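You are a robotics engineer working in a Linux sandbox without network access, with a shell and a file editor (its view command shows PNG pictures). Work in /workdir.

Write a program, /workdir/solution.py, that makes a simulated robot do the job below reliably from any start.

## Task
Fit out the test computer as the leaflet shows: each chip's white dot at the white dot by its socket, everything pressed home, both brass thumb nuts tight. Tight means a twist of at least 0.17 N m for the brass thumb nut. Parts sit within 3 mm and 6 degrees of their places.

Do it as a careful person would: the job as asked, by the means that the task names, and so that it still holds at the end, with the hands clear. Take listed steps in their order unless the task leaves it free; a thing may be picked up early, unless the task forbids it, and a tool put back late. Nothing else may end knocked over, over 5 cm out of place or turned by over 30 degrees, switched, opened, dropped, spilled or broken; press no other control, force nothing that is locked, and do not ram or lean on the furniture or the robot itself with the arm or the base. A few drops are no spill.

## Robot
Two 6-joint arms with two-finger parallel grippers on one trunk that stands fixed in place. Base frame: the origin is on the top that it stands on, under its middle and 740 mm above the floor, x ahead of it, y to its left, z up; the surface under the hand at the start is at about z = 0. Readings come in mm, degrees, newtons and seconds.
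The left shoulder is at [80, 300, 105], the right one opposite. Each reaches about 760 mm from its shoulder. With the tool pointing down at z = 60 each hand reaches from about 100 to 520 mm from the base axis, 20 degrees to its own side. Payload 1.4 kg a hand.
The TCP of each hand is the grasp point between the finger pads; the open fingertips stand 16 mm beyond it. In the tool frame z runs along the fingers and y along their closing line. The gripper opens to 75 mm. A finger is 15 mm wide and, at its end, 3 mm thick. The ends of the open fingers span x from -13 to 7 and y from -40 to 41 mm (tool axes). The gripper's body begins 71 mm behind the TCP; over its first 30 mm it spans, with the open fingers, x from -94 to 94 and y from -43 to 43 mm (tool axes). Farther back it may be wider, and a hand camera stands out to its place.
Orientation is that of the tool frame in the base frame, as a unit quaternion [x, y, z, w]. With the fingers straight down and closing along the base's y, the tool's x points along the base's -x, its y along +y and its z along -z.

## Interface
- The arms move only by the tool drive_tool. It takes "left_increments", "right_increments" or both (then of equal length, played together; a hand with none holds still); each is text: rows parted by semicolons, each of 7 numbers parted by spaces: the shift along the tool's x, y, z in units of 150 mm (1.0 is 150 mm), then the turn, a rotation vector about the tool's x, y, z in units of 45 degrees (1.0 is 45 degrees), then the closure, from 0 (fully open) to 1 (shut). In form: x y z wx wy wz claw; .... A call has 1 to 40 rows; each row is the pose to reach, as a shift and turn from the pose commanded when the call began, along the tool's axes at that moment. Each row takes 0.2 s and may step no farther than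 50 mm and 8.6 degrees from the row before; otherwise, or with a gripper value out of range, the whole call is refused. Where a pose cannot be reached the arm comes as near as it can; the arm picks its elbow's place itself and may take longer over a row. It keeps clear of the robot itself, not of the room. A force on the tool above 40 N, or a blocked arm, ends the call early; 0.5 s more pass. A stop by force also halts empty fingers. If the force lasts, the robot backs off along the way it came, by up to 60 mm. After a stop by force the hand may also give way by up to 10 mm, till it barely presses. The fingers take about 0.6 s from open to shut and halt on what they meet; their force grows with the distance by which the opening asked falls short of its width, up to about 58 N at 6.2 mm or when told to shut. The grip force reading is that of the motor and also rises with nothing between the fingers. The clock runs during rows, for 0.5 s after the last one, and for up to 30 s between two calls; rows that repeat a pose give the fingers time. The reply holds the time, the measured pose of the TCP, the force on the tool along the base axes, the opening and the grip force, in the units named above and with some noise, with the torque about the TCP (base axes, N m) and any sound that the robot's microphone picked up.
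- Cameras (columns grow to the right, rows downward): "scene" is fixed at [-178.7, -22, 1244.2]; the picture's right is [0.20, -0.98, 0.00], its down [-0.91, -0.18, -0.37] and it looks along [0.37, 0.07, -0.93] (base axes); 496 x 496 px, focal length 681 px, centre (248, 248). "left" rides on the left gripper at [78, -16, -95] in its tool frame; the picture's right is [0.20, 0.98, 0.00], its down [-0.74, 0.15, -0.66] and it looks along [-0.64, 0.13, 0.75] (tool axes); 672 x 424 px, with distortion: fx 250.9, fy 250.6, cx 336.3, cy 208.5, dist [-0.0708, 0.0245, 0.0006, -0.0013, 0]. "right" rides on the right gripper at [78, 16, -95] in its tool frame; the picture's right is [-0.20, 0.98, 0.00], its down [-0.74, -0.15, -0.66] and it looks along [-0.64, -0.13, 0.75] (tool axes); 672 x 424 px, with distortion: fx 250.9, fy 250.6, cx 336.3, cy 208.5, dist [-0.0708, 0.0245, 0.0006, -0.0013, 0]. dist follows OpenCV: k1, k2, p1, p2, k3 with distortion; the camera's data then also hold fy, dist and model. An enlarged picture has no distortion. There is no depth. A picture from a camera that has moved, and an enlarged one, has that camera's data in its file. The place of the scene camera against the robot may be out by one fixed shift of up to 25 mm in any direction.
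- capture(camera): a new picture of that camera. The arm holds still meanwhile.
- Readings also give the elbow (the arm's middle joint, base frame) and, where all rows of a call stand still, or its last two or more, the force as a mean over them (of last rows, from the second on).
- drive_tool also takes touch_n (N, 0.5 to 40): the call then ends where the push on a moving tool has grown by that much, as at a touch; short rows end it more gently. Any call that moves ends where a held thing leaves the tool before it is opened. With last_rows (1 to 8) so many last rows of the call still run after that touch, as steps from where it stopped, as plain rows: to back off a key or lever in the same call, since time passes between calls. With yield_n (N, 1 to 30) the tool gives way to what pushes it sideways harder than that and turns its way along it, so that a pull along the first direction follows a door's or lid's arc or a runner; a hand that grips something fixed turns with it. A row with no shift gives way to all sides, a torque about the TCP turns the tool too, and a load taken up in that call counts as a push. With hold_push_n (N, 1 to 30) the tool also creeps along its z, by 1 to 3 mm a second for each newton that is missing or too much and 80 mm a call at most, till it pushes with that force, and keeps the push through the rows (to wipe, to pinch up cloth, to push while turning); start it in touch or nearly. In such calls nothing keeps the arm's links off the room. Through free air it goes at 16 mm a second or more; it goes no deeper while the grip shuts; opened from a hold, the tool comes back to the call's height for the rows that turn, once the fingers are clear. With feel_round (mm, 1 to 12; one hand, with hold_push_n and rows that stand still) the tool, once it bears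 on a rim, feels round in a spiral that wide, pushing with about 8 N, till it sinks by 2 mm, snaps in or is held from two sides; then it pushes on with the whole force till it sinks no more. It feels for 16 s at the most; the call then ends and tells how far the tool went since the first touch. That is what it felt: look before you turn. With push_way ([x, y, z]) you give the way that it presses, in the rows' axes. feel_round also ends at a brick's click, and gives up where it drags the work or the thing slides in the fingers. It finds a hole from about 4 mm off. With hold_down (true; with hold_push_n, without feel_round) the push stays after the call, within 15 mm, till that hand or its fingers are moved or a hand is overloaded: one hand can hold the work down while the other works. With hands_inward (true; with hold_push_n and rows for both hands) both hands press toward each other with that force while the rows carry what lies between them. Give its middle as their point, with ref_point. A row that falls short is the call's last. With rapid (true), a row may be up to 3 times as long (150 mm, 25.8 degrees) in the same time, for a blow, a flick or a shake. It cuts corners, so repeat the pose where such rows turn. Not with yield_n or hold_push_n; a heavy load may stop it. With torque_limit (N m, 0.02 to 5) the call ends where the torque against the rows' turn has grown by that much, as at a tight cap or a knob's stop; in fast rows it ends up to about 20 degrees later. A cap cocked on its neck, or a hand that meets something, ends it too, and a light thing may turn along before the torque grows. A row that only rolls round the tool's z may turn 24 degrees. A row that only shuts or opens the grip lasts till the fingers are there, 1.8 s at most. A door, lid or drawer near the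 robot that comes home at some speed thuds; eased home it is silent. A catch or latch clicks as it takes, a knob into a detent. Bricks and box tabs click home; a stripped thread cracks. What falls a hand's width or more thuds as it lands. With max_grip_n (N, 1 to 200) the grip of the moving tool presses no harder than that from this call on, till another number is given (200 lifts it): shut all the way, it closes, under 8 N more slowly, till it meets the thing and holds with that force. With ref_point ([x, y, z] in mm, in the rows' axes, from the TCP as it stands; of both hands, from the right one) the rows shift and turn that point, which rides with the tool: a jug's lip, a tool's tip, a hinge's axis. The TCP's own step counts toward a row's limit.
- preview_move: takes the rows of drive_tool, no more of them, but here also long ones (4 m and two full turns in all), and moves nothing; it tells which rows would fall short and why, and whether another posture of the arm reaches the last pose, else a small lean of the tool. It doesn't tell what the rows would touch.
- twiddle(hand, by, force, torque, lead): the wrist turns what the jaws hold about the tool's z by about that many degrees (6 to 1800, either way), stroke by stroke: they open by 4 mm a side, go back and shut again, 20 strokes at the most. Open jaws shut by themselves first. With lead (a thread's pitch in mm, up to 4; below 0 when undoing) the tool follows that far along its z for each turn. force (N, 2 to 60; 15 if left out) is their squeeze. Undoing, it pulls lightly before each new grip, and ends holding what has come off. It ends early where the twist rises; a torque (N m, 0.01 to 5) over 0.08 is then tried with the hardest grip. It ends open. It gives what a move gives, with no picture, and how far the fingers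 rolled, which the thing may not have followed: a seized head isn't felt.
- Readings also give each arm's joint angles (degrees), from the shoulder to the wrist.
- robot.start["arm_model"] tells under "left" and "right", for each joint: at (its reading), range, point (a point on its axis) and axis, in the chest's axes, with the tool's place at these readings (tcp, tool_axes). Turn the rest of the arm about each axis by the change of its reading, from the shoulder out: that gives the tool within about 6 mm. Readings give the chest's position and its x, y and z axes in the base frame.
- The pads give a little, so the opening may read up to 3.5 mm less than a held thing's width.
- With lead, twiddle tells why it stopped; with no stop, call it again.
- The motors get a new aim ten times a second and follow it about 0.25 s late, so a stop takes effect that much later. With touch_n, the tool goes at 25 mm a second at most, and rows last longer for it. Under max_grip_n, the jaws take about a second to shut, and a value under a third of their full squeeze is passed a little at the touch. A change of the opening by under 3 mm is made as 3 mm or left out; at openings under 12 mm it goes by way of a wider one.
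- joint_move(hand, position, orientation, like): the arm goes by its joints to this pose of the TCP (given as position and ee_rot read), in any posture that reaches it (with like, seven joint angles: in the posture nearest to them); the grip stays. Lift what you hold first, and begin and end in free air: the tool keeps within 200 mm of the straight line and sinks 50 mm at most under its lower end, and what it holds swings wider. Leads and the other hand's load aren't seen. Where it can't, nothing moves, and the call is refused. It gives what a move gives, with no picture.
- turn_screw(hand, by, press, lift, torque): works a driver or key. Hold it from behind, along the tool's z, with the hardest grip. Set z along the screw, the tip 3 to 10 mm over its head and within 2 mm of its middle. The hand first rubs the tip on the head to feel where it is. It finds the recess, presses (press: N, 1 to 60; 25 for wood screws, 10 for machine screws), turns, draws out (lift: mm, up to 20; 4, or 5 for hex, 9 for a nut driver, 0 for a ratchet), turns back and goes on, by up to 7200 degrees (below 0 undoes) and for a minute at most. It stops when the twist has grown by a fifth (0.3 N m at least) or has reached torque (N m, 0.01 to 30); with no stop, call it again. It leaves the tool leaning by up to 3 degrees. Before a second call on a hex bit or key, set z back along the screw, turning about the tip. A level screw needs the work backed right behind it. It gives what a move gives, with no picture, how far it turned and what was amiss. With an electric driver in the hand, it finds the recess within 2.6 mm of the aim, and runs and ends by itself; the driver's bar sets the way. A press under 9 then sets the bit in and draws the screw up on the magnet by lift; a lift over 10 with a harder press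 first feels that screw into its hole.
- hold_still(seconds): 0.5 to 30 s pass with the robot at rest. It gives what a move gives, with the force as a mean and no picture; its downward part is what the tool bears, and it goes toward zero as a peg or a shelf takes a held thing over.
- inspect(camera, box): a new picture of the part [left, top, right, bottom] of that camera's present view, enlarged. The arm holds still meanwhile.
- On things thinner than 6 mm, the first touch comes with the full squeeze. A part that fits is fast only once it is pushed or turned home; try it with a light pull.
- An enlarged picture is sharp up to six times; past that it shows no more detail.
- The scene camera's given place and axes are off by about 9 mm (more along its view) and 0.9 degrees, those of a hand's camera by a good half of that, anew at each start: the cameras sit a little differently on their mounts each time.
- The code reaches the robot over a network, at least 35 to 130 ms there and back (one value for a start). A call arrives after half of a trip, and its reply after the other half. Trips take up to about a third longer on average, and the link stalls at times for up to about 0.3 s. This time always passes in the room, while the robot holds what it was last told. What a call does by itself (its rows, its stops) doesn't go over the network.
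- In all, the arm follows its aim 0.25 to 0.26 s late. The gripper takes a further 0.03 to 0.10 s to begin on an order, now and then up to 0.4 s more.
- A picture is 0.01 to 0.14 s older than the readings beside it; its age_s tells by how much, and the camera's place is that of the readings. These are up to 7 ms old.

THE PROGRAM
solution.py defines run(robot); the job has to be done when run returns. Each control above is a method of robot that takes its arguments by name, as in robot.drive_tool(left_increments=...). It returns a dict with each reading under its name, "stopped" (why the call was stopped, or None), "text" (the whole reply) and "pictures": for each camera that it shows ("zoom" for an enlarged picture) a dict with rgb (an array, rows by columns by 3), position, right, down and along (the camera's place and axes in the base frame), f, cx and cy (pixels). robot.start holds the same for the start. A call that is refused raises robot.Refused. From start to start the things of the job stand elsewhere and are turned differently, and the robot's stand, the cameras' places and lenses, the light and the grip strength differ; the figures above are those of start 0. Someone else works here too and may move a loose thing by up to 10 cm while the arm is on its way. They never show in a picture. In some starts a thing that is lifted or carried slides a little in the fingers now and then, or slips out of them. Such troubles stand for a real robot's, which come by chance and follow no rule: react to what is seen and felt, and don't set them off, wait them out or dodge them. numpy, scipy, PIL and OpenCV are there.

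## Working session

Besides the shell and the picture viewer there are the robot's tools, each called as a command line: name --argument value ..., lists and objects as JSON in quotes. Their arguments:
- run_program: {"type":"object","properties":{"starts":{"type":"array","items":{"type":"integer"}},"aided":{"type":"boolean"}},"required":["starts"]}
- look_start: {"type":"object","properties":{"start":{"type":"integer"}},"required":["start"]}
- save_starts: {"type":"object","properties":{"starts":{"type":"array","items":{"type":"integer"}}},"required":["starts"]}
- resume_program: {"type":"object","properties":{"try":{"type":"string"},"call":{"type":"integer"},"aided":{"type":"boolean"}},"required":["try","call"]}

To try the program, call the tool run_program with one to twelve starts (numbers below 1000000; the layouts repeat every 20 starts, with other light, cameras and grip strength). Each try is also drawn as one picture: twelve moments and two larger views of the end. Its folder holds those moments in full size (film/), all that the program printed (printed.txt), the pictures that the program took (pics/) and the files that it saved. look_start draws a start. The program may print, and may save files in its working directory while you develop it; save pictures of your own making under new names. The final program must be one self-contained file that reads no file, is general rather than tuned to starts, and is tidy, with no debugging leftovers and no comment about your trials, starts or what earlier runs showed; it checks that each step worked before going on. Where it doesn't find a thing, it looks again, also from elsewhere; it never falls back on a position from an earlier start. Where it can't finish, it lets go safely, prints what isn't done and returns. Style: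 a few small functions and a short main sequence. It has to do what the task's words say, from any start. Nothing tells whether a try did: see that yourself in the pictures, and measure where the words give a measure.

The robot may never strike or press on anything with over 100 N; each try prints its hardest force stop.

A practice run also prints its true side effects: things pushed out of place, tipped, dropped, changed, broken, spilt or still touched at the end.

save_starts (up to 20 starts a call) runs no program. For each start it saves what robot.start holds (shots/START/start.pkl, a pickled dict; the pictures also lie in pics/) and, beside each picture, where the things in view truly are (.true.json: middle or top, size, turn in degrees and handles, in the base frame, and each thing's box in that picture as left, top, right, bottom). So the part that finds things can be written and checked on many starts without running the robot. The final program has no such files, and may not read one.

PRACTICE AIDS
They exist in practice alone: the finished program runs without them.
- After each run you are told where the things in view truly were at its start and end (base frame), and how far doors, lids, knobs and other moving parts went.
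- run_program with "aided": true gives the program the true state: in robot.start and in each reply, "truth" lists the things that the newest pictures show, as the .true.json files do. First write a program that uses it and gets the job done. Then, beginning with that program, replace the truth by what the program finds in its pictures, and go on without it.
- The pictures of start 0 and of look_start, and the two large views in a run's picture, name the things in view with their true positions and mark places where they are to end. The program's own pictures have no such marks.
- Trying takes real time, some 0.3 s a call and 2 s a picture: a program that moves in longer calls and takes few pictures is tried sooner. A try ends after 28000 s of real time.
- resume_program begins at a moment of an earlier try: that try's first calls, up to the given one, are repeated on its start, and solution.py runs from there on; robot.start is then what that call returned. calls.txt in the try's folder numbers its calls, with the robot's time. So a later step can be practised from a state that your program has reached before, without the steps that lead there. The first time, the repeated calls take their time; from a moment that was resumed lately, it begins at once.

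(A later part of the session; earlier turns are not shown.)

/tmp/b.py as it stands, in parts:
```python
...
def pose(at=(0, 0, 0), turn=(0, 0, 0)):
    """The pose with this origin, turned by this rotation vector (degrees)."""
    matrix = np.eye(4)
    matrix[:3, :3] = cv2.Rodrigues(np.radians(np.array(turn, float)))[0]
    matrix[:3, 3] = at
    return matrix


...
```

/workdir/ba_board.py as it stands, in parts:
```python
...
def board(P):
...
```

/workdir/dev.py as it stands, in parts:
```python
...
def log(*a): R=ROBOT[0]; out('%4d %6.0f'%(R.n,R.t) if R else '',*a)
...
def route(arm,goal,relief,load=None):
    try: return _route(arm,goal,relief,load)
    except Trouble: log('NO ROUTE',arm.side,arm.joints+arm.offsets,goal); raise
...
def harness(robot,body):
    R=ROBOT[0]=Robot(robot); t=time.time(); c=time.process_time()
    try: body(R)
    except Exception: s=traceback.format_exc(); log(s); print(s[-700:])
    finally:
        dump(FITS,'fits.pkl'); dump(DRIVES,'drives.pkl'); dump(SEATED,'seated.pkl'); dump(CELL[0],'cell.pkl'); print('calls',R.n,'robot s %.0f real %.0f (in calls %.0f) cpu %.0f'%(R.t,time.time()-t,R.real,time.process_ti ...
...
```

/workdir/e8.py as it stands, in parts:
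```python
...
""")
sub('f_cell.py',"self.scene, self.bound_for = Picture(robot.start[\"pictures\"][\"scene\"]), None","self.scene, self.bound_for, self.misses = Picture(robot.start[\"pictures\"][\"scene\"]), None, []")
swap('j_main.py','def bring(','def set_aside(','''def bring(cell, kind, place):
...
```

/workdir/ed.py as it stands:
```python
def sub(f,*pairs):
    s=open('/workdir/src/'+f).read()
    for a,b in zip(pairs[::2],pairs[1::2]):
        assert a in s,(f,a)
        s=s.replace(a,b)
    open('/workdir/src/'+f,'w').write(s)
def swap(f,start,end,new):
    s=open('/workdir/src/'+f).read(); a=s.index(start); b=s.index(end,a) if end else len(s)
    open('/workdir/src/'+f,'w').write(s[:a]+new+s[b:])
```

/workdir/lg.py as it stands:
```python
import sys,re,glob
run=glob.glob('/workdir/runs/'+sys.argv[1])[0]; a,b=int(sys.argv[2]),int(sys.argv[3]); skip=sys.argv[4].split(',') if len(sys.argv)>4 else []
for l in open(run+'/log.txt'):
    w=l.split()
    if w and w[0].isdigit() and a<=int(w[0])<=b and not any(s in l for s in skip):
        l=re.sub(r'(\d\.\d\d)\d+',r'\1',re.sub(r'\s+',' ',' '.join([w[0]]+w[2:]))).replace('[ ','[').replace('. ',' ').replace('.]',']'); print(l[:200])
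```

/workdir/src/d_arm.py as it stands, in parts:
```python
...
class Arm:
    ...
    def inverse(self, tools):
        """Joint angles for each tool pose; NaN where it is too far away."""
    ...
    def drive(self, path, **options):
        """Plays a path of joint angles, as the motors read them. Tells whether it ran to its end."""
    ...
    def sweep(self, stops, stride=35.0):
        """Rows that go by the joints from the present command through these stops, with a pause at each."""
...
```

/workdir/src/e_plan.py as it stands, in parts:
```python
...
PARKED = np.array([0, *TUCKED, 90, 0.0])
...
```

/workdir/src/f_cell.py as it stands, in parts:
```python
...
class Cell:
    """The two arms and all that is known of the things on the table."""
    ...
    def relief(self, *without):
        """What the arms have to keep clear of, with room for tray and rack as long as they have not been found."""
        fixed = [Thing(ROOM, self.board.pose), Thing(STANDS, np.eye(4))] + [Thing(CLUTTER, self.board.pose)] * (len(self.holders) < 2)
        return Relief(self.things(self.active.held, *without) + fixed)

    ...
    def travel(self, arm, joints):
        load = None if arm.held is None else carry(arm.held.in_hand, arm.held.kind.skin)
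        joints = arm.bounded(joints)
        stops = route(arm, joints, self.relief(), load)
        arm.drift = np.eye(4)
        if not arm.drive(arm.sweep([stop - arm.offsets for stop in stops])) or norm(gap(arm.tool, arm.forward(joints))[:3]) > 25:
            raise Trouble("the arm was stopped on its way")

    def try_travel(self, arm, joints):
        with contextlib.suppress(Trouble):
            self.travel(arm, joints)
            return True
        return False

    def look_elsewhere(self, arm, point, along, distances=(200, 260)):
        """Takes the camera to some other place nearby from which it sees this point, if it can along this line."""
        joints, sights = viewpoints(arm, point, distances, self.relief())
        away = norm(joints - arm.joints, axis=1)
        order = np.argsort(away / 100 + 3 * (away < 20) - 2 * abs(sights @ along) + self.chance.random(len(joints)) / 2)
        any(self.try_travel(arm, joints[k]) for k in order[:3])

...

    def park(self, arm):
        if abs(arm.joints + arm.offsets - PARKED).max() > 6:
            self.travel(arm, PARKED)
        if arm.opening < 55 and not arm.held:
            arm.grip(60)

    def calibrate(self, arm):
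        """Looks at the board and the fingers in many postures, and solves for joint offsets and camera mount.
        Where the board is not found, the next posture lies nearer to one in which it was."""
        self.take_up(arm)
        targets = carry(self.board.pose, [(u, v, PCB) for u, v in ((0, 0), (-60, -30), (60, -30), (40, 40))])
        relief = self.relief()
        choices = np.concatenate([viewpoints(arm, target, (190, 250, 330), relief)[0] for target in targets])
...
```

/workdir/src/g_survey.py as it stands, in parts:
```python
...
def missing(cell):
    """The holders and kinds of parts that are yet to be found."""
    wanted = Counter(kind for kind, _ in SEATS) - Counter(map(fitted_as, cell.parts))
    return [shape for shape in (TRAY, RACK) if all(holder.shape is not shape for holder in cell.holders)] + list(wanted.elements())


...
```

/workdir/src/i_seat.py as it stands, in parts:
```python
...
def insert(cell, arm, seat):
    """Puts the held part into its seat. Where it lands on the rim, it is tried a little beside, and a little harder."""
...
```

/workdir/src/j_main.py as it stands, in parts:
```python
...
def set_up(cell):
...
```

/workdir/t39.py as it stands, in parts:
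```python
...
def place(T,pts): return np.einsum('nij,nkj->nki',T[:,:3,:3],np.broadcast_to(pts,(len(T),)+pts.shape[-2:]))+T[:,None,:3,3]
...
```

```bash
cd /workdir; tail -12 runs/088_start419/calls.txt | cut -c1-260; sed -n 60,134p src/e_plan.py; grep -n "def back_off" -A14 src/*.py | cut -c1-200; ls runs/088_start419/pics | tail -4
```

```text
45 103.9 s inspect
46 106.0 s drive_tool
47 106.1 s inspect
48 109.9 s drive_tool
49 110.0 s inspect
50 116.5 s drive_tool
51 116.6 s inspect
52 120.7 s drive_tool
53 120.8 s inspect
54 123.9 s drive_tool
55 124.0 s inspect
56 127.3 s drive_tool
    tips, rest = (np.concatenate([part[side] + (0, side * opening / 2, 0) for side in (-1, 1)]) for part in (TIP_SKIN, FINGER_SKIN))
    fine, hand = placed(tools, tips if load is None else np.r_[tips, load]), placed(tools, np.r_[rest, BODY_SKIN])
    bones = np.stack([elbow + (0, 33, 0), *np.linspace(elbow, wrist, 5), centre, motor], 1)
    depths = [5 * relief.intrusion(fine, np.where(wide, 2, 0)[..., None]), relief.intrusion(hand, np.where(wide, 2, 1)[..., None]),
              relief.intrusion(bones, 3), np.where(wide, 12, 1) - elbow_room(arm, joints, opening)]
    other = np.array([*[(arm.foot.real, arm.foot.imag, z) for z in (0, SHOULDER[1])], *arm.links(PARKED)[:3],
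                      *carry(arm.forward(PARKED), [(40, 0, -100), (0, 0, 0)])]) * (1, -1, 1)
    for a, b in zip(other, other[1:]):
        depths += [78 - distance(hand[:, ::12], a, b), 120 - distance(bones, a, b)]
    return np.max(depths, 0)


def lifted(arm, tools, height):
    """Tool poses raised by this height; close to the arm's base they also draw away from it, between the fingers."""
    out, along = (tools[..., :3, 3] - (arm.foot.real, arm.foot.imag, 0)) * (1, 1, 0), np.cross(tools[..., :3, 1], (0, 0, 1))
    radius, moved = norm(out, axis=-1), np.array(tools)
    moved[..., :3, 3] += height * (along * ((along * out).sum(-1) / radius * np.clip((150 - radius) / 40, 0, 1))[..., None] + (0, 0, 1))
    return moved


def above(arm, joints, height):
    """The posture that lifts the tool by this height, as nearly as the joints allow."""
    higher = arm.inverse(lifted(arm, arm.forward(joints), height))
    return np.clip(np.where(np.isnan(higher).any(-1, keepdims=True), joints - (0, height / 8, 0, 0, 0, 0), higher), *arm.bounds())


def detours(arm, joints):
    """Ways out from a posture, each a list of stops: straight up, then folded back, swung aside or tucked in high."""
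    ways = []
    for higher in [joints] + [above(arm, joints, height) for height in (25, 60, 110)]:
        ways += [[higher], [higher, higher - (0, 12, 0, 0, 0, 0)], [higher, np.r_[joints[0], TUCKED, joints[4:]]]]
    aside = [[higher, higher + (swing, 0, 0, 0, 0, 0), np.r_[joints[0] + swing, TUCKED, joints[4:]]] for swing in (-25, 25)]
    return ways + aside + [[higher, np.r_[joints[0], TUCKED, 90, 0]]]


def route(arm, goal, relief, load=None):
    """Stops, as true joint angles, on a clear way to the goal."""
    start, opening = arm.joints + arm.offsets, max(arm.width, arm.opening)
    ends = arm.forward(np.array([start, goal]))[:, :3, 3]

    @functools.cache
    def fault(a, b):
        joints = np.linspace(a, b, int(abs(np.subtract(b, a) * (1, 1, 1, 0.6, 0.5, 0.4)).max() / 1.5) + 2)
        away = norm(arm.forward(joints)[:, None, :3, 3] - ends, axis=2).min(1)
        near = np.minimum(intrusion(arm, joints, relief, opening, load, away > 45), 4)[away > 6].sum()
        return near and near / 20 + np.minimum(intrusion(arm, joints, relief, opening, load), 4)[away > 6].sum()

    ways = [[start, *out, *back[::-1], goal] for out in detours(arm, start) for back in detours(arm, goal)]
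    least, best = 8 + 8 * min(intrusion(arm, start[None], relief, arm.width, load)[0], 4), None
    for way in sorted(ways, key=lambda way: abs(np.diff(way, axis=0))[:, :4].max(1).sum()):
        legs = [(tuple(a), tuple(b)) for a, b in zip(way, way[1:]) if abs(b - a).max() > 1e-6]
        if all(total < least for total in itertools.accumulate(fault(*leg) for leg in legs)):
            least, best = sum(fault(*leg) for leg in legs), [np.array(b) for _, b in legs]
            if least == 0:
                break
    if best is None:
        raise Trouble("there is no clear way")
    return best or [goal]


def viewpoints(arm, target, distances, relief):
    """True joint angles from which the camera sees the target above the fingers, and its lines of sight."""
    sight, tools = arm.mount[:3, :3] @ (0, -0.243, 0.97), []
    for bearing, dip, bank, reach in itertools.product(range(0, 360, 20), (40, 55, 70, 85), (-20, 0, 20), distances):
        tool = flat(0, 0, 0, bearing) @ pose(turn=(bank, 0, 0)) @ pose(turn=(0, 180 + dip - 63, 0))
        tool[:3, 3] = target - tool[:3, :3] @ (arm.mount[:3, 3] + reach * sight)
        tools.append(tool)
    joints = arm.inverse(np.array(tools))
    rows = np.flatnonzero(arm.slack(joints) > 4)
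    rows = rows[intrusion(arm, joints[rows], relief, OPENING, wide=True) == 0] if len(rows) else rows
    return joints[rows], np.array(tools)[rows, :3, :3] @ sight


def back_off(arm, height):
    arm.drive(arm.sweep([above(arm, arm.inverse(arm.told), height)], 4))
src/e_plan.py:133:def back_off(arm, height):
src/e_plan.py-134-    arm.drive(arm.sweep([above(arm, arm.inverse(arm.told), height)], 4))
068_zoom.json
068_zoom.png
071_zoom.json
071_zoom.png
```

View /workdir/runs/088_start419/film.png

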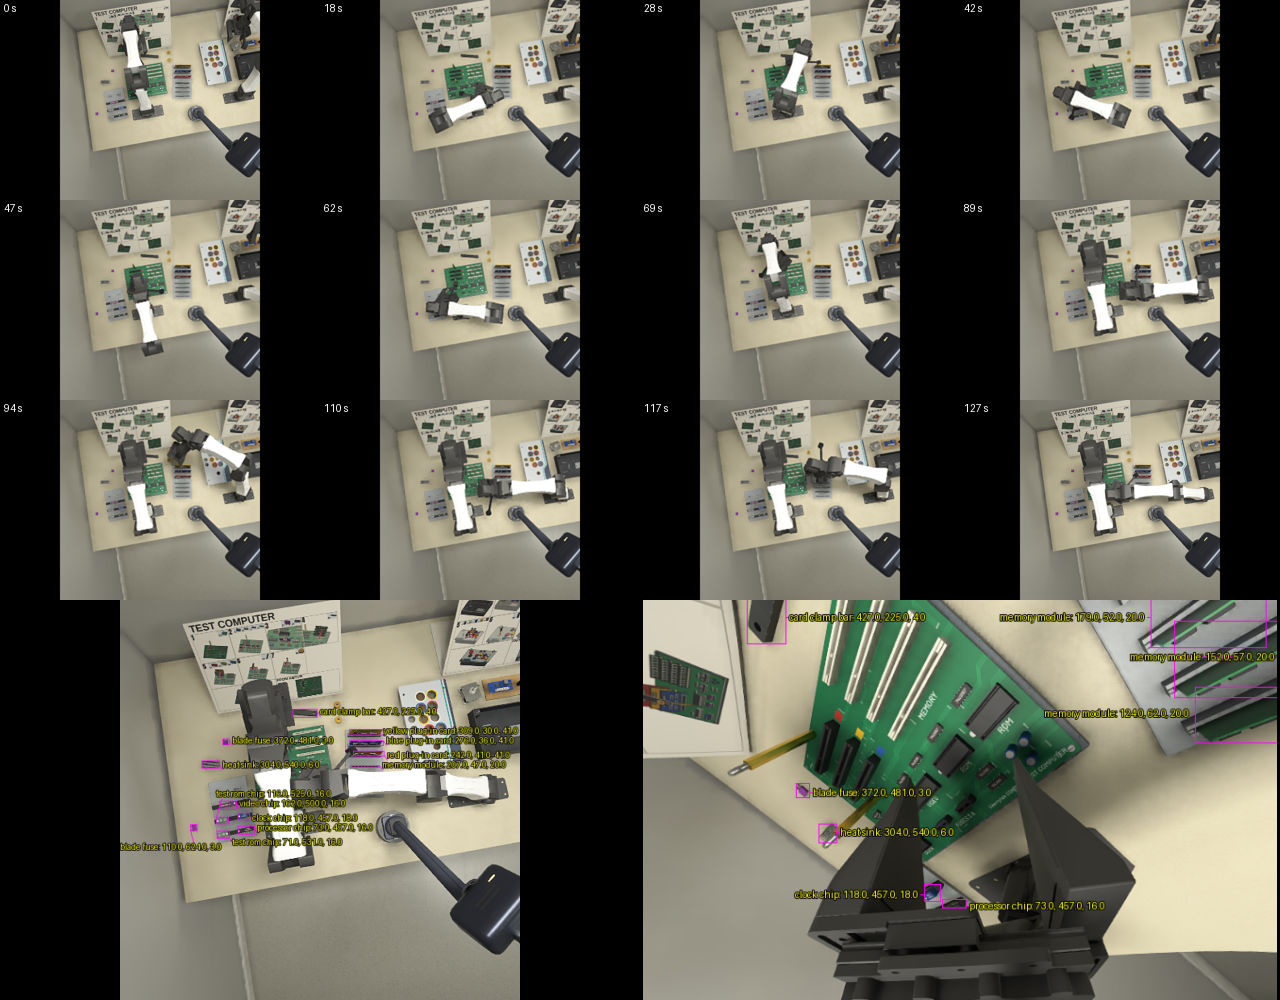

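```bash
cd /workdir && sed -n 470,640p runs/088_start415/calls.txt | cut -c1-75 | awk '{printf "%s | ", $0; if (NR%2==0) print ""}' | head -90; cat t105.py; python lg.py 087_start275 531 620 | grep "MOVE\|dragged\|TROUBLE\|CONFIRMED" | cut -c1-170
```

```text
470 940.9 s inspect | 471 949.6 s drive_tool | 
472 949.7 s inspect | 473 949.9 s inspect | 
474 952.7 s drive_tool | 475 952.8 s inspect | 
476 953.5 s inspect | 477 953.9 s inspect | 
478 957.8 s drive_tool | 479 957.9 s inspect | 
480 965.1 s drive_tool | 481 965.2 s inspect | 
482 968.4 s drive_tool | 483 968.5 s inspect | 
484 969.1 s inspect | 485 972.3 s drive_tool | 
486 972.4 s inspect | 487 972.7 s inspect | 
488 978.4 s drive_tool | 489 978.5 s inspect | 
490 981.5 s drive_tool | 491 981.6 s inspect | 
492 982.0 s inspect | 493 982.4 s inspect | 
494 986.1 s drive_tool | 495 986.2 s inspect | 
496 992.6 s drive_tool | 497 992.7 s inspect | 
498 992.9 s inspect | 499 997.6 s drive_tool | 
500 997.7 s inspect | 501 1001.5 s drive_tool | 
502 1001.6 s inspect | 503 1002.1 s inspect | 
504 1008.7 s drive_tool | 505 1008.8 s inspect | 
506 1009.0 s inspect | 507 1012.5 s drive_tool | 
508 1014.7 s drive_tool | 509 1015.5 s joint_move | 
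510 1020.0 s drive_tool | 511 1020.1 s inspect | 
512 1023.1 s drive_tool | 513 1023.2 s inspect | 
514 1023.7 s inspect | 515 1029.4 s drive_tool | 
516 1029.5 s inspect | 517 1029.7 s inspect | 
518 1035.0 s drive_tool | 519 1035.2 s inspect | 
520 1035.5 s inspect | 521 1039.0 s drive_tool | 
522 1039.1 s inspect | 523 1044.7 s drive_tool | 
524 1044.8 s inspect | 525 1044.9 s inspect | 
526 1054.0 s drive_tool | 527 1054.1 s inspect | 
528 1057.7 s drive_tool | 529 1057.8 s inspect | 
530 1058.5 s inspect | 531 1059.6 s inspect | 
532 1066.3 s drive_tool | 533 1066.4 s inspect | 
534 1066.6 s inspect | 535 1068.4 s inspect | 
536 1068.6 s inspect | 537 1071.7 s drive_tool | 
538 1071.8 s inspect | 539 1074.6 s drive_tool | 
540 1074.7 s inspect | 541 1075.1 s inspect | 
542 1080.8 s drive_tool | 543 1080.9 s inspect | 
544 1086.6 s drive_tool | 545 1086.7 s inspect | 
546 1086.8 s inspect | 547 1093.1 s drive_tool | 
548 1093.2 s inspect | 549 1099.7 s drive_tool | 
550 1099.8 s inspect | 551 1100.8 s inspect | 
552 1106.3 s drive_tool | 553 1106.4 s inspect | 
554 1106.8 s inspect | 555 1112.1 s drive_tool | 
556 1112.2 s inspect | 557 1117.9 s drive_tool | 
558 1118.0 s inspect | 559 1118.4 s inspect | 
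560 1125.9 s drive_tool | 561 1126.0 s inspect | 
562 1126.3 s inspect | 563 1126.8 s inspect | 
564 1131.7 s drive_tool | 565 1131.8 s inspect | 
566 1132.3 s inspect | 567 1135.7 s drive_tool | 
568 1138.2 s drive_tool | 569 1139.0 s joint_move | 
570 1146.9 s drive_tool | 571 1147.0 s inspect | 
572 1147.2 s inspect | 573 1150.1 s drive_tool | 
574 1150.2 s inspect | 575 1150.6 s inspect | 
576 1153.1 s drive_tool | 577 1153.2 s inspect | 
578 1153.6 s inspect | 579 1158.7 s drive_tool | 
580 1158.8 s inspect | 581 1159.1 s inspect | 
582 1164.9 s drive_tool | 583 1165.0 s inspect | 
584 1165.3 s inspect | 585 1165.8 s inspect | 
586 1173.8 s drive_tool | 587 1173.9 s inspect | 
588 1174.0 s inspect | 589 1174.6 s inspect | 
590 1177.6 s drive_tool | 591 1177.7 s inspect | 
592 1177.9 s inspect | 593 1178.3 s inspect | 
594 1182.5 s drive_tool | 595 1182.6 s inspect | 
596 1185.2 s drive_tool | 597 1185.3 s inspect | 
598 1185.5 s inspect | 599 1190.9 s drive_tool | 
600 1191.0 s inspect | 601 1193.6 s drive_tool | 
602 1193.9 s inspect | 603 1194.5 s inspect | 
604 1200.3 s drive_tool | 605 1200.4 s inspect | 
606 1201.1 s inspect | 607 1201.5 s inspect | 
608 1205.6 s drive_tool | 609 1205.7 s inspect | 
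610 1211.5 s drive_tool | 611 1211.6 s inspect | 
612 1215.5 s drive_tool | 613 1215.6 s inspect | 
614 1220.5 s drive_tool | 615 1220.7 s inspect | 
616 1220.8 s inspect | 617 1225.7 s drive_tool | 
618 1225.8 s inspect | 619 1226.0 s inspect | 
620 1226.5 s inspect | 621 1232.1 s drive_tool | 
622 1232.2 s inspect | 623 1238.6 s drive_tool | 
624 1238.7 s inspect | 625 1239.0 s inspect | 
626 1245.5 s drive_tool | 627 1245.6 s inspect | 
628 1245.8 s inspect | 629 1247.5 s inspect | 
630 1247.7 s inspect | 631 1249.8 s drive_tool | 
632 1252.2 s drive_tool | 633 1253.0 s joint_move | 
634 1257.5 s drive_tool | 635 1257.6 s inspect | 
636 1260.7 s drive_tool | 637 1260.8 s inspect | 
638 1261.3 s inspect | 639 1267.1 s drive_tool | 
640 1267.2 s inspect | import sys,glob,cv2,numpy as np,os
run=sys.argv[1]; a,b=int(sys.argv[2]),int(sys.argv[3]); step=int(sys.argv[4]) if sys.argv[4:] else 1
fs=sorted([f for f in glob.glob(f'runs/{run}/pics/*_zoom.png') if a<=int(os.path.basename(f).split('_')[0])<=b],key=lambda f:int(os.path.basename(f).split('_')[0]))[::step][:42]
ims=[]
for f in fs:
    im=cv2.resize(cv2.imread(f),(300,190),interpolation=cv2.INTER_AREA); cv2.putText(im,os.path.basename(f).split('_')[0],(3,16),0,.6,(0,255,255),2); ims.append(im)
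while len(ims)%6: ims.append(np.zeros_like(ims[0]))
cv2.imwrite('v/a.png',np.vstack([np.hstack(ims[i:i+6]) for i in range(0,len(ims),6)])); print(len(fs))
531 MOVE heat sink left False grip 21.01 [133.12 335.67 -0.08 -0.17 -0.35 93.57] [-25.37 306.81] tilt 29.99 [23.15 -6.2 22.96]
541 TROUBLE Trouble('the fingers do not get round the heat sink')
544 MOVE heat sink left False DRAG 7.58 [130.73 334.96 -0.08 -0.17 -0.35 93.49] [12.16 68.94] tilt 15.12 [-2.36 -2.46 29.02]
555 dragged [15.09 4.88 -14.95 1.77 -4.49 1.47] [-1 -2 1.4] [([134.0, 344.0, 6.0], [0.0, 13.0], 82.0, 0)]
562 CONFIRMED heat sink True [128.38 341.83 -0.07 0.4 -0.19 -96.35]
562 MOVE heat sink left False DRAG 7.60 [128.38 341.83 -0.07 0.4 -0.19 -96.35] [12.16 68.94] tilt 15.05 [1.13 3.25 29.01]
570 dragged [10.11 5.09 -12.27 1.83 -3 1.33] [-0.8 -3.8 2.6] [([134.0, 347.0, 6.0], [0.0, 13.0], 82.0, 0)]
577 CONFIRMED heat sink True [129.42 344.98 -0.1 0.16 0.25 -96.42]
577 MOVE heat sink left False DRAG 6.81 [129.42 344.98 -0.1 0.16 0.25 -96.42] [12.16 68.94] tilt 0.24 [-0.61 3.12 28.33]
585 dragged [10.85 1.35 -12.43 1.02 -3.43 0.91] [-0.1 -1 0.2] [([135.0, 347.0, 6.0], [0.0, 13.0], 82.0, 0)]
593 CONFIRMED heat sink True [129 345.68 0.11 -0.14 0.76 -96.35]
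593 MOVE heat sink left False DRAG 6.80 [129 345.68 0.11 -0.14 0.76 -96.35] [12.16 68.94] tilt 0.27 [-0.63 2.98 28.35]
601 dragged [11.52 1.47 -9.94 0.89 -3.27 1.09] [-0.7 -1.8 0.6] [([135.0, 354.0, 6.0], [0.0, 13.0], 81.0, 0)]
609 CONFIRMED heat sink True [129.15 352.24 0.14 -0.24 1.04 -98.07]
609 MOVE heat sink left True grip 10.38 [129.15 352.24 0.14 1 0.23 81.93] [142.8 -4.87] tilt 29.99 [23.97 0 16.66]
```

```bash
cd /workdir && sed -n 385,455p runs/088_start415/calls.txt | sed 's/drive_tool/D/; s/inspect/I/; s/ s / /' | tr '\n' '|'; echo; python - <<'EOF'
import glob,os
calls=[l.split() for l in open('/workdir/runs/088_start415/calls.txt')]
ins=[int(c[0]) for c in calls if c[-1]=='inspect']
fs=sorted(int(os.path.basename(f).split('_')[0]) for f in glob.glob('/workdir/runs/088_start415/pics/*_zoom.png'))
print(len(ins),len(fs))
m=[(c,f) for c,f in zip(ins,fs) if 385<=c<=462]; print(m)
os.system(f'python t105.py 088_start415 {m[0][1]} {m[-1][1]}')
EOF
grep -n "class Arm" -A22 src/d_arm.py | cut -c1-190
```

```text
385 755.2 I|386 757.8 D|387 757.9 I|388 760.3 D|389 762.4 D|390 762.5 I|391 764.2 D|392 766.2 D|393 768.3 D|394 768.4 I|395 771.3 D|396 773.5 D|397 779.5 D|398 779.6 I|399 781.8 D|400 781.9 I|401 784.1 D|402 792.4 D|403 792.5 I|404 794.6 D|405 796.4 D|406 798.2 D|407 799.7 D|408 801.1 D|409 802.5 D|410 804.0 D|411 805.4 D|412 806.8 D|413 808.6 D|414 810.8 D|415 816.8 D|416 816.9 I|417 819.1 D|418 819.2 I|419 821.4 D|420 826.7 D|421 826.9 I|422 829.1 D|423 829.2 I|424 831.4 D|425 835.8 D|426 835.9 I|427 838.3 D|428 840.3 D|429 842.3 D|430 842.4 I|431 844.8 D|432 846.9 D|433 847.0 I|434 849.5 D|435 857.2 D|436 858.4 D|437 867.0 D|438 867.1 I|439 869.4 D|440 871.6 D|441 871.7 I|442 874.4 D|443 874.5 I|444 886.3 D|445 888.2 D|446 888.4 I|447 890.7 D|448 890.8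 I|449 893.6 D|450 895.3 D|451 901.5 D|452 904.5 D|453 907.5 D|454 907.6 I|455 914.2 D|
25
483 483
[(385, 431), (387, 433), (390, 436), (394, 440), (398, 444), (400, 446), (403, 449), (416, 463), (418, 465), (421, 468), (423, 470), (426, 473), (430, 478), (433, 481), (438, 486), (441, 489), (443, 491), (446, 495), (448, 497), (454, 503), (456, 505), (457, 506), (459, 508), (460, 509), (462, 511)]
30:class Arm:
31-    """An arm with its hand camera. Poses that go in and out are true ones, as far as it is calibrated."""
32-
33-    def __init__(self, robot, side):
34-        self.robot, self.side = robot, side
35-        model = robot.start["arm_model"][side]
36-        self.foot = complex(*model["point"][0][:2])
37-        self.limits = np.array(model["range"])[JOINTS]
38-        self.offsets, self.camera_error, self.calibrated = np.zeros(6), np.eye(4), False
39-        self.opening, self.held, self.held_width = OPENING, None, 0.0
40-        self.lag, self.tint, self.drift = np.zeros(6), 1.0, np.eye(4)
41-        self.read(robot.start)
42-        self.told, self.adrift = self.forward(self.joints), False
43-        self.lens = Picture(robot.start["pictures"][side])
44-        self.nominal_mount = inv(self.told) @ self.lens.pose
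45-
46-    def links(self, joints):
47-        """Elbow, wrist, centre of the hand's joints and the motor beside it, for each set of joint angles."""
48-        swing, upper, fore, pitch = np.radians(np.moveaxis(joints, -1, 0)[:4])
49-        spans = [UPPER_ARM * np.exp(1j * upper), FOREARM * np.exp(1j * (upper + fore - np.radians(ELBOW_BEND))),
50-                 WRIST_DROP * np.exp(1j * (upper + fore + pitch)), -65j * np.exp(1j * (upper + fore + pitch))]
51-        plane = SHOULDER[1] + 1j * SHOULDER[0] + np.cumsum(spans, 0)
52-        ground = self.foot + plane.imag * np.exp(-1j * swing)
```

View /workdir/v/a.png

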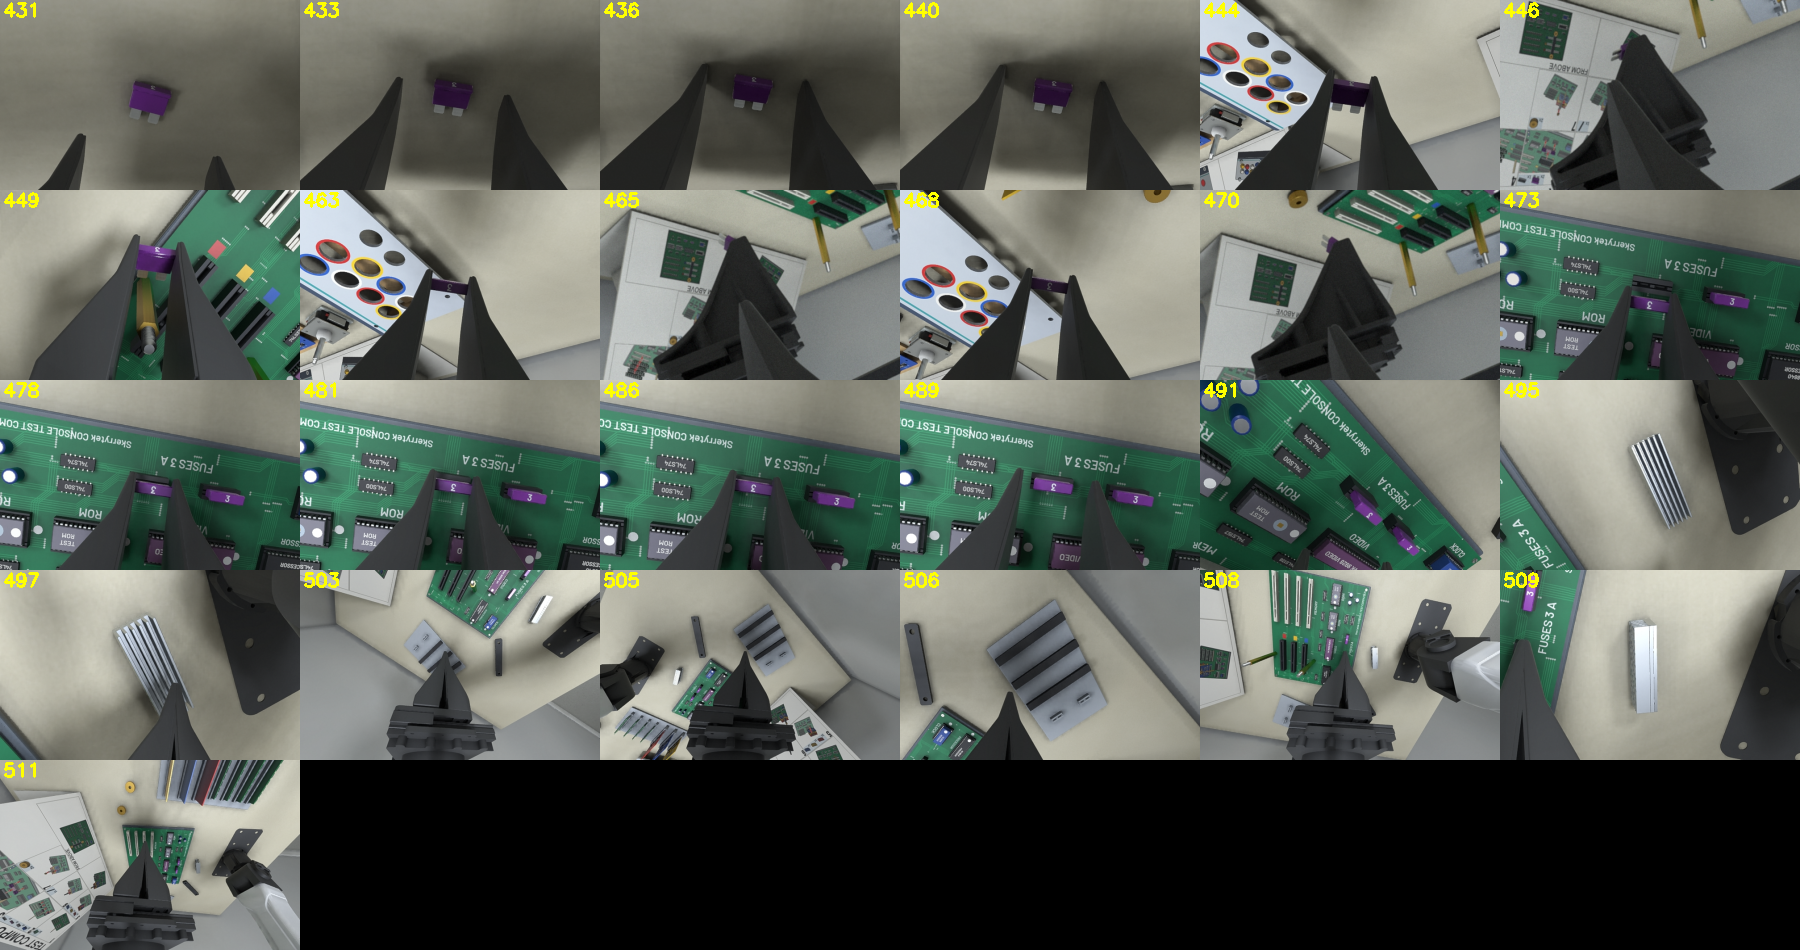

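```bash
cd /workdir && for f in $(grep -l "MOVE heat sink.*DRAG" runs/0[6-8]*/log.txt); do echo "== $f"; grep -A14 "MOVE heat sink.*DRAG" $f | grep "MOVE heat.*DRAG\|dragged" | sed 's/  */ /g; s/\(\.[0-9]\)[0-9]*/\1/g' | cut -c1-170; done | head -60
python - <<'EOF'
from ed import *
sub('d_arm.py', "self.lag, self.tint, self.drift = np.zeros(6), 1.0, np.eye(4)", "self.lag, self.tint, self.drift, self.trail = np.zeros(6), 1.0, np.eye(4), []")
sub('f_cell.py',
'''        arm.drift = np.eye(4)
        if not arm.drive(''',
'''        arm.drift, arm.trail = np.eye(4), [arm.joints + arm.offsets, *stops[:-1]]
        if not arm.drive(''',
'''    def park(self, arm):
        if abs(arm.joints + arm.offsets - PARKED).max() > 6:
            self.travel(arm, PARKED)
''',
'''    def park(self, arm):
        """Where there is no clear way from here, the arm first goes back the way it came, else to some other place."""
        if abs(arm.joints + arm.offsets - PARKED).max() > 6 and not self.try_travel(arm, PARKED):
            if arm.trail and abs(arm.joints + arm.offsets - arm.goal).max() < 6:
                arm.drive(arm.sweep([stop - arm.offsets for stop in arm.trail[::-1]]))
            for _ in range(3):
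                if self.try_travel(arm, PARKED):
                    break
                self.look_elsewhere(arm, self.board.pose[:3, 3], (0, 0, 1), (300, 380))
            else:
                self.travel(arm, PARKED)
''')
EOF
sed -n '/def sweep/,/def settle/p' src/d_arm.py | cut -c1-200
```

```text
== runs/066_start15/log.txt
 501 959 MOVE heat sink left False DRAG 7.5 [131.6 336.0 0.2 0.3 0.5 -86.0] [12.1 68.9] tilt 15.2 [ 2.2 2.3 29.0]
 509 985 dragged [ 8.0 2.8 -7.0 1.1 -2.4 0.5] [-0.1 -0.6 0.5] [([140.0, 346.0, 6.0], [0.0, 13.0], 92.0, 0)]
== runs/069_start55/log.txt
 477 926 MOVE heat sink left False DRAG 7.5 [132.0 336.1 0.2 0.1 -1.0 -86.1] [12.1 68.9] tilt 14.7 [ 2.5 2.5 28.9]
 486 953 dragged [ 7.9 1.7 -6.7 1.4 -2.4 0.4] [-1. -1.3 -0.3] [([140.0, 345.0, 6.0], [0.0, 13.0], 93.0, 0)]
== runs/070_start75/log.txt
 454 865 MOVE heat sink left False DRAG 7.5 [132.6 334.5 0. -0.4 0.1 -86.2] [12.1 68.9] tilt 14.4 [ 2.4 2.2 29.0]
 462 891 dragged [ 1.3 -1.5 -2.2 -0.0 -0.7 0.5] [-1.4 -0.9 1.5] [([149.0, 375.0, 13.0], [0.0, 26.0], 93.0, 15)]
== runs/075_start115/log.txt
 524 949 MOVE heat sink left False DRAG 7.5 [132.1 335.9 0.2 0.1 -0.8 -86.2 ] [12.1 68.9] tilt 14.8 [ 2.5 2.5 28.9]
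== runs/076_start135/log.txt
 641 1152 MOVE heat sink left False DRAG 7.5 [132.5 335.3 -0.0 0.4 0.0 -86.3] [12.1 68.9] tilt 15.2 [ 2.3 2.4 29.0]
 649 1174 dragged [ 8.6 2.3 -7.4 1.5 -2.1 0.6] [-0.3 -1.3 0. ] [([139.0, 344.0, 6.0], [0.0, 13.0], 91.0, 0)]
 669 1215 MOVE heat sink left False DRAG 6.6 [131.5 341.6 -0.0 0.1 0.7 93.1] [35. 60.6] tilt -0.5 [-0.0 -3.0 28.3]
 678 1240 dragged [ 4.7 0.1 -5.1 0.4 -1.6 0.3] [-1.4 -0.7 -0.7] [([140.0, 342.0, 6.0], [0.0, 13.0], 96.0, 0)]
 686 1250 MOVE heat sink left False DRAG 6.5 [133.9 339.7 -0.0 -0.9 0.5 -82.6] [35. 60.6] tilt -0.5 [ 0.2 2.9 28.3]
 694 1272 dragged [ 3.7 0.0 -4.7 0.2 -1.6 0.4] [-0.5 -1. -0.4] [([144.0, 348.0, 6.0], [0.0, 13.0], 94.0, 0)]
 702 1282 MOVE heat sink left False DRAG 6.4 [137.2 345.5 -0.0 -0.9 0.6 -84.2] [17.5 30.3] tilt -0.4 [ 0.1 2.9 28.3]
 711 1306 dragged [ 4.1 -0.3 -4.5 0.2 -1.3 0.1 ] [-0.9 -1.8 0. ] [([146.0, 351.0, 6.0], [0.0, 13.0], 94.0, 0)]
 719 1318 MOVE heat sink left False DRAG 6.4 [139.4 348.5 0.1 -0.9 0.6 -84.4] [-12.1 68.9] tilt -0.5 [ 0.1 2.8 28.3]
 729 1345 dragged [ 4.6 -0.6 -4.0 0.3 -1.3 0.2] [-0.3 -1.3 0.9] [([144.0, 360.0, 6.0], [0.0, 13.0], 93.0, 0)]
 748 1377 MOVE heat sink left False DRAG 6.4 [135.4 358.0 -0.1 -0.5 0.4 -85.1] [ 6.0 34.4] tilt -0.2 [ 0.0 3. 28.3]
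 757 1400 dragged [-1.8 -7.3 -0.7 -1.4 0.1 0.0] [-0.3 -2.4 2.1] [([145.0, 364.0, 7.0], [0.0, 15.0], 93.0, 2)]
== runs/077_start155/log.txt
 481 902 MOVE heat sink left False DRAG 7.5 [132.6 335.0 0.0 0.3 0.3 -86.3] [12.1 68.9] tilt 15.2 [ 2.2 2.3 29.0]
 489 927 dragged [ 8.7 4.0 -8.4 1.5 -3.0 0.7] [-1.1 -0.9 -0.1] [([142.0, 350.0, 6.0], [0.0, 13.0], 96.0, 0)]
== runs/080_start175/log.txt
 449 852 MOVE heat sink left False DRAG 7.5 [130.5 334.9 0.1 -0.1 0.6 93.9] [12.1 68.9] tilt 14.2 [-2.5 -2.2 29.0]
 457 873 dragged [ 8.2 4.2 -8.1 1.6 -2.8 0.3] [-1. -2.2 0.5] [([140.0, 349.0, 6.0], [0.0, 13.0], 92.0, 0)]
 464 886 MOVE heat sink left False DRAG 6.4 [134.8 346.1 0.0 -0.6 0.4 -86.1] [17.5 30.3] tilt -0.3 [ 0.0 2.9 28.3]
 472 908 dragged [-0.0 -6.3 -2.1 -0.8 -0.3 0.3] [-0.2 -1.4 2. ] [([143.0, 352.0, 6.0], [0.0, 13.0], 90.0, 0)]
 495 946 MOVE heat sink left False DRAG 6.4 [135.7 350.2 -0.0 -0.6 0.3 -88.2] [ 6.0 34.4] tilt -0.3 [-0.0 3.0 28.3]
 503 967 dragged [ 1.3 -4.0 -1.8 -0.5 -0.7 0.3] [-0.9 -1.4 0.4] [([145.0, 357.0, 6.0], [0.0, 13.0], 91.0, 0)]
 521 996 MOVE heat sink left False DRAG 6.4 [137.5 354.5 -0.1 -0.1 0.1 92.1] [-12.1 68.9] tilt -0.1 [ 0.0 -3.1 28.3]
 530 1018 dragged [ 5.4 0.0 -5.3 0.2 -1.6 0.4] [ 0. -0.9 0.1] [([143.0, 366.0, 6.0], [0.0, 13.0], 90.0, 0)]
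== runs/081_start195/log.txt
 468 845 MOVE heat sink left False DRAG 7.5 [132.5 334.9 -0.0 -0.0 -0.3 -86.1] [12.1 68.9] tilt 14.7 [ 2.4 2.3 29.0]
 476 868 dragged [ 2.3 -10.2 -3.1 -1.9 -1.3 1.4] [-1.4 -3.6 4.7] [([149.0, 379.0, 6.0], [0.0, 13.0], 94.0, 0)]
== runs/086_start215/log.txt
 438 830 MOVE heat sink left False DRAG 7.5 [131.7 335.6 -0.0 -0.0 -0.2 -86.0] [12.1 68.9] tilt 14.7 [ 2.4 2.3 29.0]
 446 853 dragged [ 3.0 -10.9 -3.1 -2.2 -1.5 1.5 ] [-2.1 -3.6 5.7] [([153.0, 380.0, 6.0], [0.0, 13.0], 93.0, 0)]
== runs/087_start275/log.txt
 544 1041 MOVE heat sink left False DRAG 7.5 [130.7 334.9 -0.0 -0.1 -0.3 93.4] [12.1 68.9] tilt 15.1 [-2.3 -2.4 29.0]
 555 1071 dragged [ 15.0 4.8 -14.9 1.7 -4.4 1.4] [-1. -2. 1.4] [([134.0, 344.0, 6.0], [0.0, 13.0], 82.0, 0)]
 562 1083 MOVE heat sink left False DRAG 7.6 [128.3 341.8 -0.0 0.4 -0.1 -96.3] [12.1 68.9] tilt 15.0 [ 1.1 3.2 29.0]
 570 1108 dragged [ 10.1 5.0 -12.2 1.8 -3. 1.3] [-0.8 -3.8 2.6] [([134.0, 347.0, 6.0], [0.0, 13.0], 82.0, 0)]
 577 1124 MOVE heat sink left False DRAG 6.8 [129.4 344.9 -0.1 0.1 0.2 -96.4] [12.1 68.9] tilt 0.2 [-0.6 3.1 28.3]
 585 1151 dragged [ 10.8 1.3 -12.4 1.0 -3.4 0.9] [-0.1 -1. 0.2] [([135.0, 347.0, 6.0], [0.0, 13.0], 82.0, 0)]
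 593 1163 MOVE heat sink left False DRAG 6.8 [129. 345.6 0.1 -0.1 0.7 -96.3] [12.1 68.9] tilt 0.2 [-0.6 2.9 28.3]
 601 1188 dragged [11.5 1.4 -9.9 0.8 -3.2 1.0] [-0.7 -1.8 0.6] [([135.0, 354.0, 6.0], [0.0, 13.0], 81.0, 0)]
    def sweep(self, stops, stride=35.0):
        """Rows that go by the joints from the present command through these stops, with a pause at each."""
        path = [self.inverse(self.told)]
        for stop in stops:
            for count in itertools.count(1):
                rows = np.linspace(path[-1], stop, count + 1)
                tools = self.forward(rows)
                turns = Rotation.from_matrix((inv(tools[:-1]) @ tools[1:])[:, :3, :3]).magnitude()
                if norm(np.diff(tools[:, :3, 3], axis=0), axis=1).max() < stride and np.degrees(turns.max()) < 7.5:
                    break
            path += [*rows[1:], stop]
        return path[1:]

    def slide(self, shift, stride=4.0):
        """Moves the command in a straight line by this shift."""
        count = int(norm(shift) / stride) + 1
        line = [pose(np.multiply(shift, k / count)) @ self.told for k in [*range(1, count + 1), count]]
        return self.drive(reachable(self.inverse(line)))

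    def strain(self, joints, force, point):
        """By how much each joint has to be told beyond its place to push down with this force at this point of the tool."""
        heights = (self.forward(joints + self.offsets + np.r_[np.zeros((1, 6)), 1e-3 * np.eye(6)]) @ np.r_[point, 1])[:, 2]
        return np.degrees(np.degrees((heights[0] - heights[1:]) / 1e-3) * force / STIFFNESS)

    def follow(self, tools, force=0):
        """Goes through these poses, which lie near the present one and near each other, bearing down with this force."""
        stops = [stop + self.lag + self.strain(stop, force, (0, 0, 10)) for stop in self.aim(np.array(tools))]
        return self.drive(self.sweep(stops[:1], 4) + [*stops[1:], stops[-1]])

    def press(self, force, point):
        """Pushes straight down at this point of the tool, and eases off again."""
        rest, strain = self.inverse(self.told), self.strain(self.joints, force - max(self.force[2] - 8, 0), point)
        beyond = norm(gap(self.told, self.forward(rest + strain))[:3])
        down = self.sweep([rest + strain * 200 / max(beyond, 200)], 4)
        if not self.drive(down + down[-1:] * 3 + down[::-3] + [rest] * 2):
            self.drive(self.sweep([rest], 10))

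    def pull(self, height):
        """Pulls up lightly, to this height above where the tool stands. Tells whether it has risen; if not, it eases off again."""
        low, shift = self.tool[2, 3], height + (self.forward(self.joints) - self.told)[2, 3]
        self.slide((0, 0, shift))
        if self.tool[2, 3] > low + 4:
            return True
        self.slide((0, 0, -shift))
        return False

    def grip(self, opening, force=200):
        self.opening = float(np.clip(opening, 0, OPENING))
        self.drive([self.inverse(self.told)] * 6, max_grip_n=force)

    def settle(self, tool, points=((0, 0, 16),), within=0.6, tries=5, rise=5):
```

```bash
cd /workdir && python - <<'EOF'
from ed import *
sub('f_cell.py',
'''        stops = route(arm, joints, self.relief(), load)
        arm.drift, arm.trail = np.eye(4), [arm.joints + arm.offsets, *stops[:-1]]
        if not arm.drive(arm.sweep([stop - arm.offsets for stop in stops])) or''',
'''        stops = [stop - arm.offsets for stop in route(arm, joints, self.relief(), load)]
        arm.drift, arm.trail = np.eye(4), [arm.inverse(arm.told), *stops]
        if not arm.drive(arm.sweep(stops)) or''',
'''        """Where there is no clear way from here, the arm first goes back the way it came, else to some other place."""''',
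'''        """Where there is no clear way from here, the arm first goes back the way it came."""''',
'''            if arm.trail and abs(arm.joints + arm.offsets - arm.goal).max() < 6:
                arm.drive(arm.sweep([stop - arm.offsets for stop in arm.trail[::-1]]))
            for _ in range(3):
                if self.try_travel(arm, PARKED):
                    break
                self.look_elsewhere(arm, self.board.pose[:3, 3], (0, 0, 1), (300, 380))
            else:
                self.travel(arm, PARKED)
''',
'''            log("RETRACE", arm.side, arm.joints, arm.trail)
            if arm.trail and abs(arm.joints - arm.trail[-1]).max() < 8:
                arm.drive(arm.sweep(arm.trail[-2::-1]))
            self.travel(arm, PARKED)
''')
EOF
sed -n '/def travel/,/def try_travel/p;/def park/,/def calibrate/p' src/f_cell.py
cat > solution.py <<'EOF'
import sys; sys.path.insert(0,'/workdir')
from dev import *
def body(robot):
    cell=Cell(robot)
    try: set_up(cell); print('set up', missing(cell))
    except Trouble as e: print('stopped',e)
def run(robot): harness(robot,body)
EOF
python -c "import core"
```

```text
    def travel(self, arm, joints):
        load = None if arm.held is None else carry(arm.held.in_hand, arm.held.kind.skin)
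        joints = arm.bounded(joints)
        stops = [stop - arm.offsets for stop in route(arm, joints, self.relief(), load)]
        arm.drift, arm.trail = np.eye(4), [arm.inverse(arm.told), *stops]
        if not arm.drive(arm.sweep(stops)) or norm(gap(arm.tool, arm.forward(joints))[:3]) > 25:
            raise Trouble("the arm was stopped on its way")

    def try_travel(self, arm, joints):
    def park(self, arm):
        """Where there is no clear way from here, the arm first goes back the way it came."""
        if abs(arm.joints + arm.offsets - PARKED).max() > 6 and not self.try_travel(arm, PARKED):
            log("RETRACE", arm.side, arm.joints, arm.trail)
            if arm.trail and abs(arm.joints - arm.trail[-1]).max() < 8:
                arm.drive(arm.sweep(arm.trail[-2::-1]))
            self.travel(arm, PARKED)
        if arm.opening < 55 and not arm.held:
            arm.grip(60)

    def calibrate(self, arm):
```

run_program --starts '[419]' --aided true

```text
start 419: the program ran to its end; ended at 202 s after 101 calls; force stops 0; side effects: none; picture: runs/089_start419/film.png
truly, at the start (base frame, mm): card clamp bar middle [427.0, 225.0, 4.0], turned -14.0 degrees; processor chip middle [73.0, 457.0, 16.0], turned -88.0 degrees; video chip middle [162.0, 500.0, 16.0], turned 92.0 degrees; test rom chip middle [71.0, 531.0, 16.0], turned 92.0 degrees; test rom chip middle [116.0, 525.0, 16.0], turned -88.0 degrees; clock chip middle [118.0, 457.0, 18.0], turned -88.0 degrees; heat sink middle [304.0, 540.0, 6.0], turned -97.0 degrees; blade fuse middle [372.0, 481.0, 3.0], turned -97.0 degrees; blade fuse middle [110.0, 624.0, 3.0], turned -1.0 degrees; memory module middle [124.0, 62.0, 20.0], turned -100.0 degrees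; memory module middle [152.0, 57.0, 20.0], turned -100.0 degrees; memory module middle [179.0, 52.0, 20.0], turned -100.0 degrees; memory module middle [207.0, 47.0, 20.0], turned -100.0 degrees; blue plug-in card middle [276.0, 36.0, 41.0], turned -100.0 degrees; yellow plug-in card middle [309.0, 30.0, 41.0], turned -100.0 degrees; red plug-in card middle [242.0, 41.0, 41.0], turned -100.0 degrees
truly, at the end (base frame, mm): card clamp bar middle [427.0, 225.0, 4.0], turned -14.0 degrees; processor chip middle [73.0, 457.0, 16.0], turned -88.0 degrees; test rom chip middle [71.0, 531.0, 16.0], turned 92.0 degrees; test rom chip middle [116.0, 525.0, 16.0], turned -88.0 degrees; clock chip middle [118.0, 457.0, 18.0], turned -88.0 degrees; heat sink middle [304.0, 540.0, 6.0], turned -97.0 degrees; blade fuse middle [372.0, 481.0, 3.0], turned -97.0 degrees; blade fuse middle [110.0, 624.0, 3.0], turned -1.0 degrees; memory module middle [124.0, 62.0, 20.0], turned -100.0 degrees; memory module middle [152.0, 57.0, 20.0], turned -100.0 degrees; memory module middle [179.0, 52.0, 20.0], turned -100.0 degrees; memory module middle [207.0, 47.0, 20.0], turned -100.0 degrees; blue plug-in card middle [276.0, 36.0, 41.0], turned -100.0 degrees; yellow plug-in card middle [309.0, 30.0, 41.0], turned -100.0 degrees; red plug-in card middle [242.0, 41.0, 41.0], turned -100.0 degrees; brass thumb nut middle [377.0, 102.0, 7.0], turned -109.0 degrees
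set up []
calls 101 robot s 202 real 126 (in calls 75) cpu 45
```

```bash
cd /workdir && cp old/built_088.py solution.py; d=$(ls -d runs/089_*); grep -A12 RETRACE $d/log.txt | cut -c1-250 | head -30; sed -n 53,62p $d/calls.txt
```

```text
  55    125 RETRACE right [-81.09  58.85  27.66  82.14  72.07  59.48] [array([-85.49,  17.14,  79.13,  63.82,  68.11,   2.7 ]), array([-80.88,  56.44,  33.35,  79.04,  72.55,  59.83])]
  59    139 LOOKOUT left [  40    0   90   83  110 -100]
  60    139    fit#31 search BOARD 0.88 n=598 [ 3.8 -1.8 -0.3 -0.3 -0.4 -0.3] 0.3s
  60    139 candidate 0.2457039 [232.82  50.81   3.  ] -1
  61    139    fit#32 fit_holder RACK 0.99 n=474 [-0.3 -3.4  0.4  0.1  0.2 -0.6] 0.2s
  61    139 candidate 0.36677468 [432.01 234.17   3.9 ] -1
  62    139    fit#33 fit_loose BAR 0.84 n=506 [ 0.7 -0.5  0.   0.  -0.1 -1.7] 1.1s
  62    139 score clamp bar [np.float64(0.84)] [ 434.6   234.4    -0.21    0.1    -0.06 -102.19]
  62    139 FOUND clamp bar loose [ 434.6   234.4    -0.21    0.1    -0.06 -102.19]
  62    139 candidate 0.20504981 [226.28 446.77   4.3 ] -1
  63    139 candidate 0.17639767 [200.28 446.08   4.3 ] -1
  64    139    fit#34 fit_loose SINK 0.10 n=430 [ 0.4  0.6  0.4  0.   0.  -0.6] 1.0s
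  64    139 score heat sink [np.float64(0.1)] [227.65 451.13   0.15   0.04  -0.06 142.51]
53 121.6 s inspect
54 124.6 s drive_tool
55 124.6 s inspect
56 128.4 s drive_tool
57 132.6 s drive_tool
58 133.4 s joint_move
59 139.1 s drive_tool
60 139.2 s inspect
61 139.6 s inspect
62 140.9 s inspect
```

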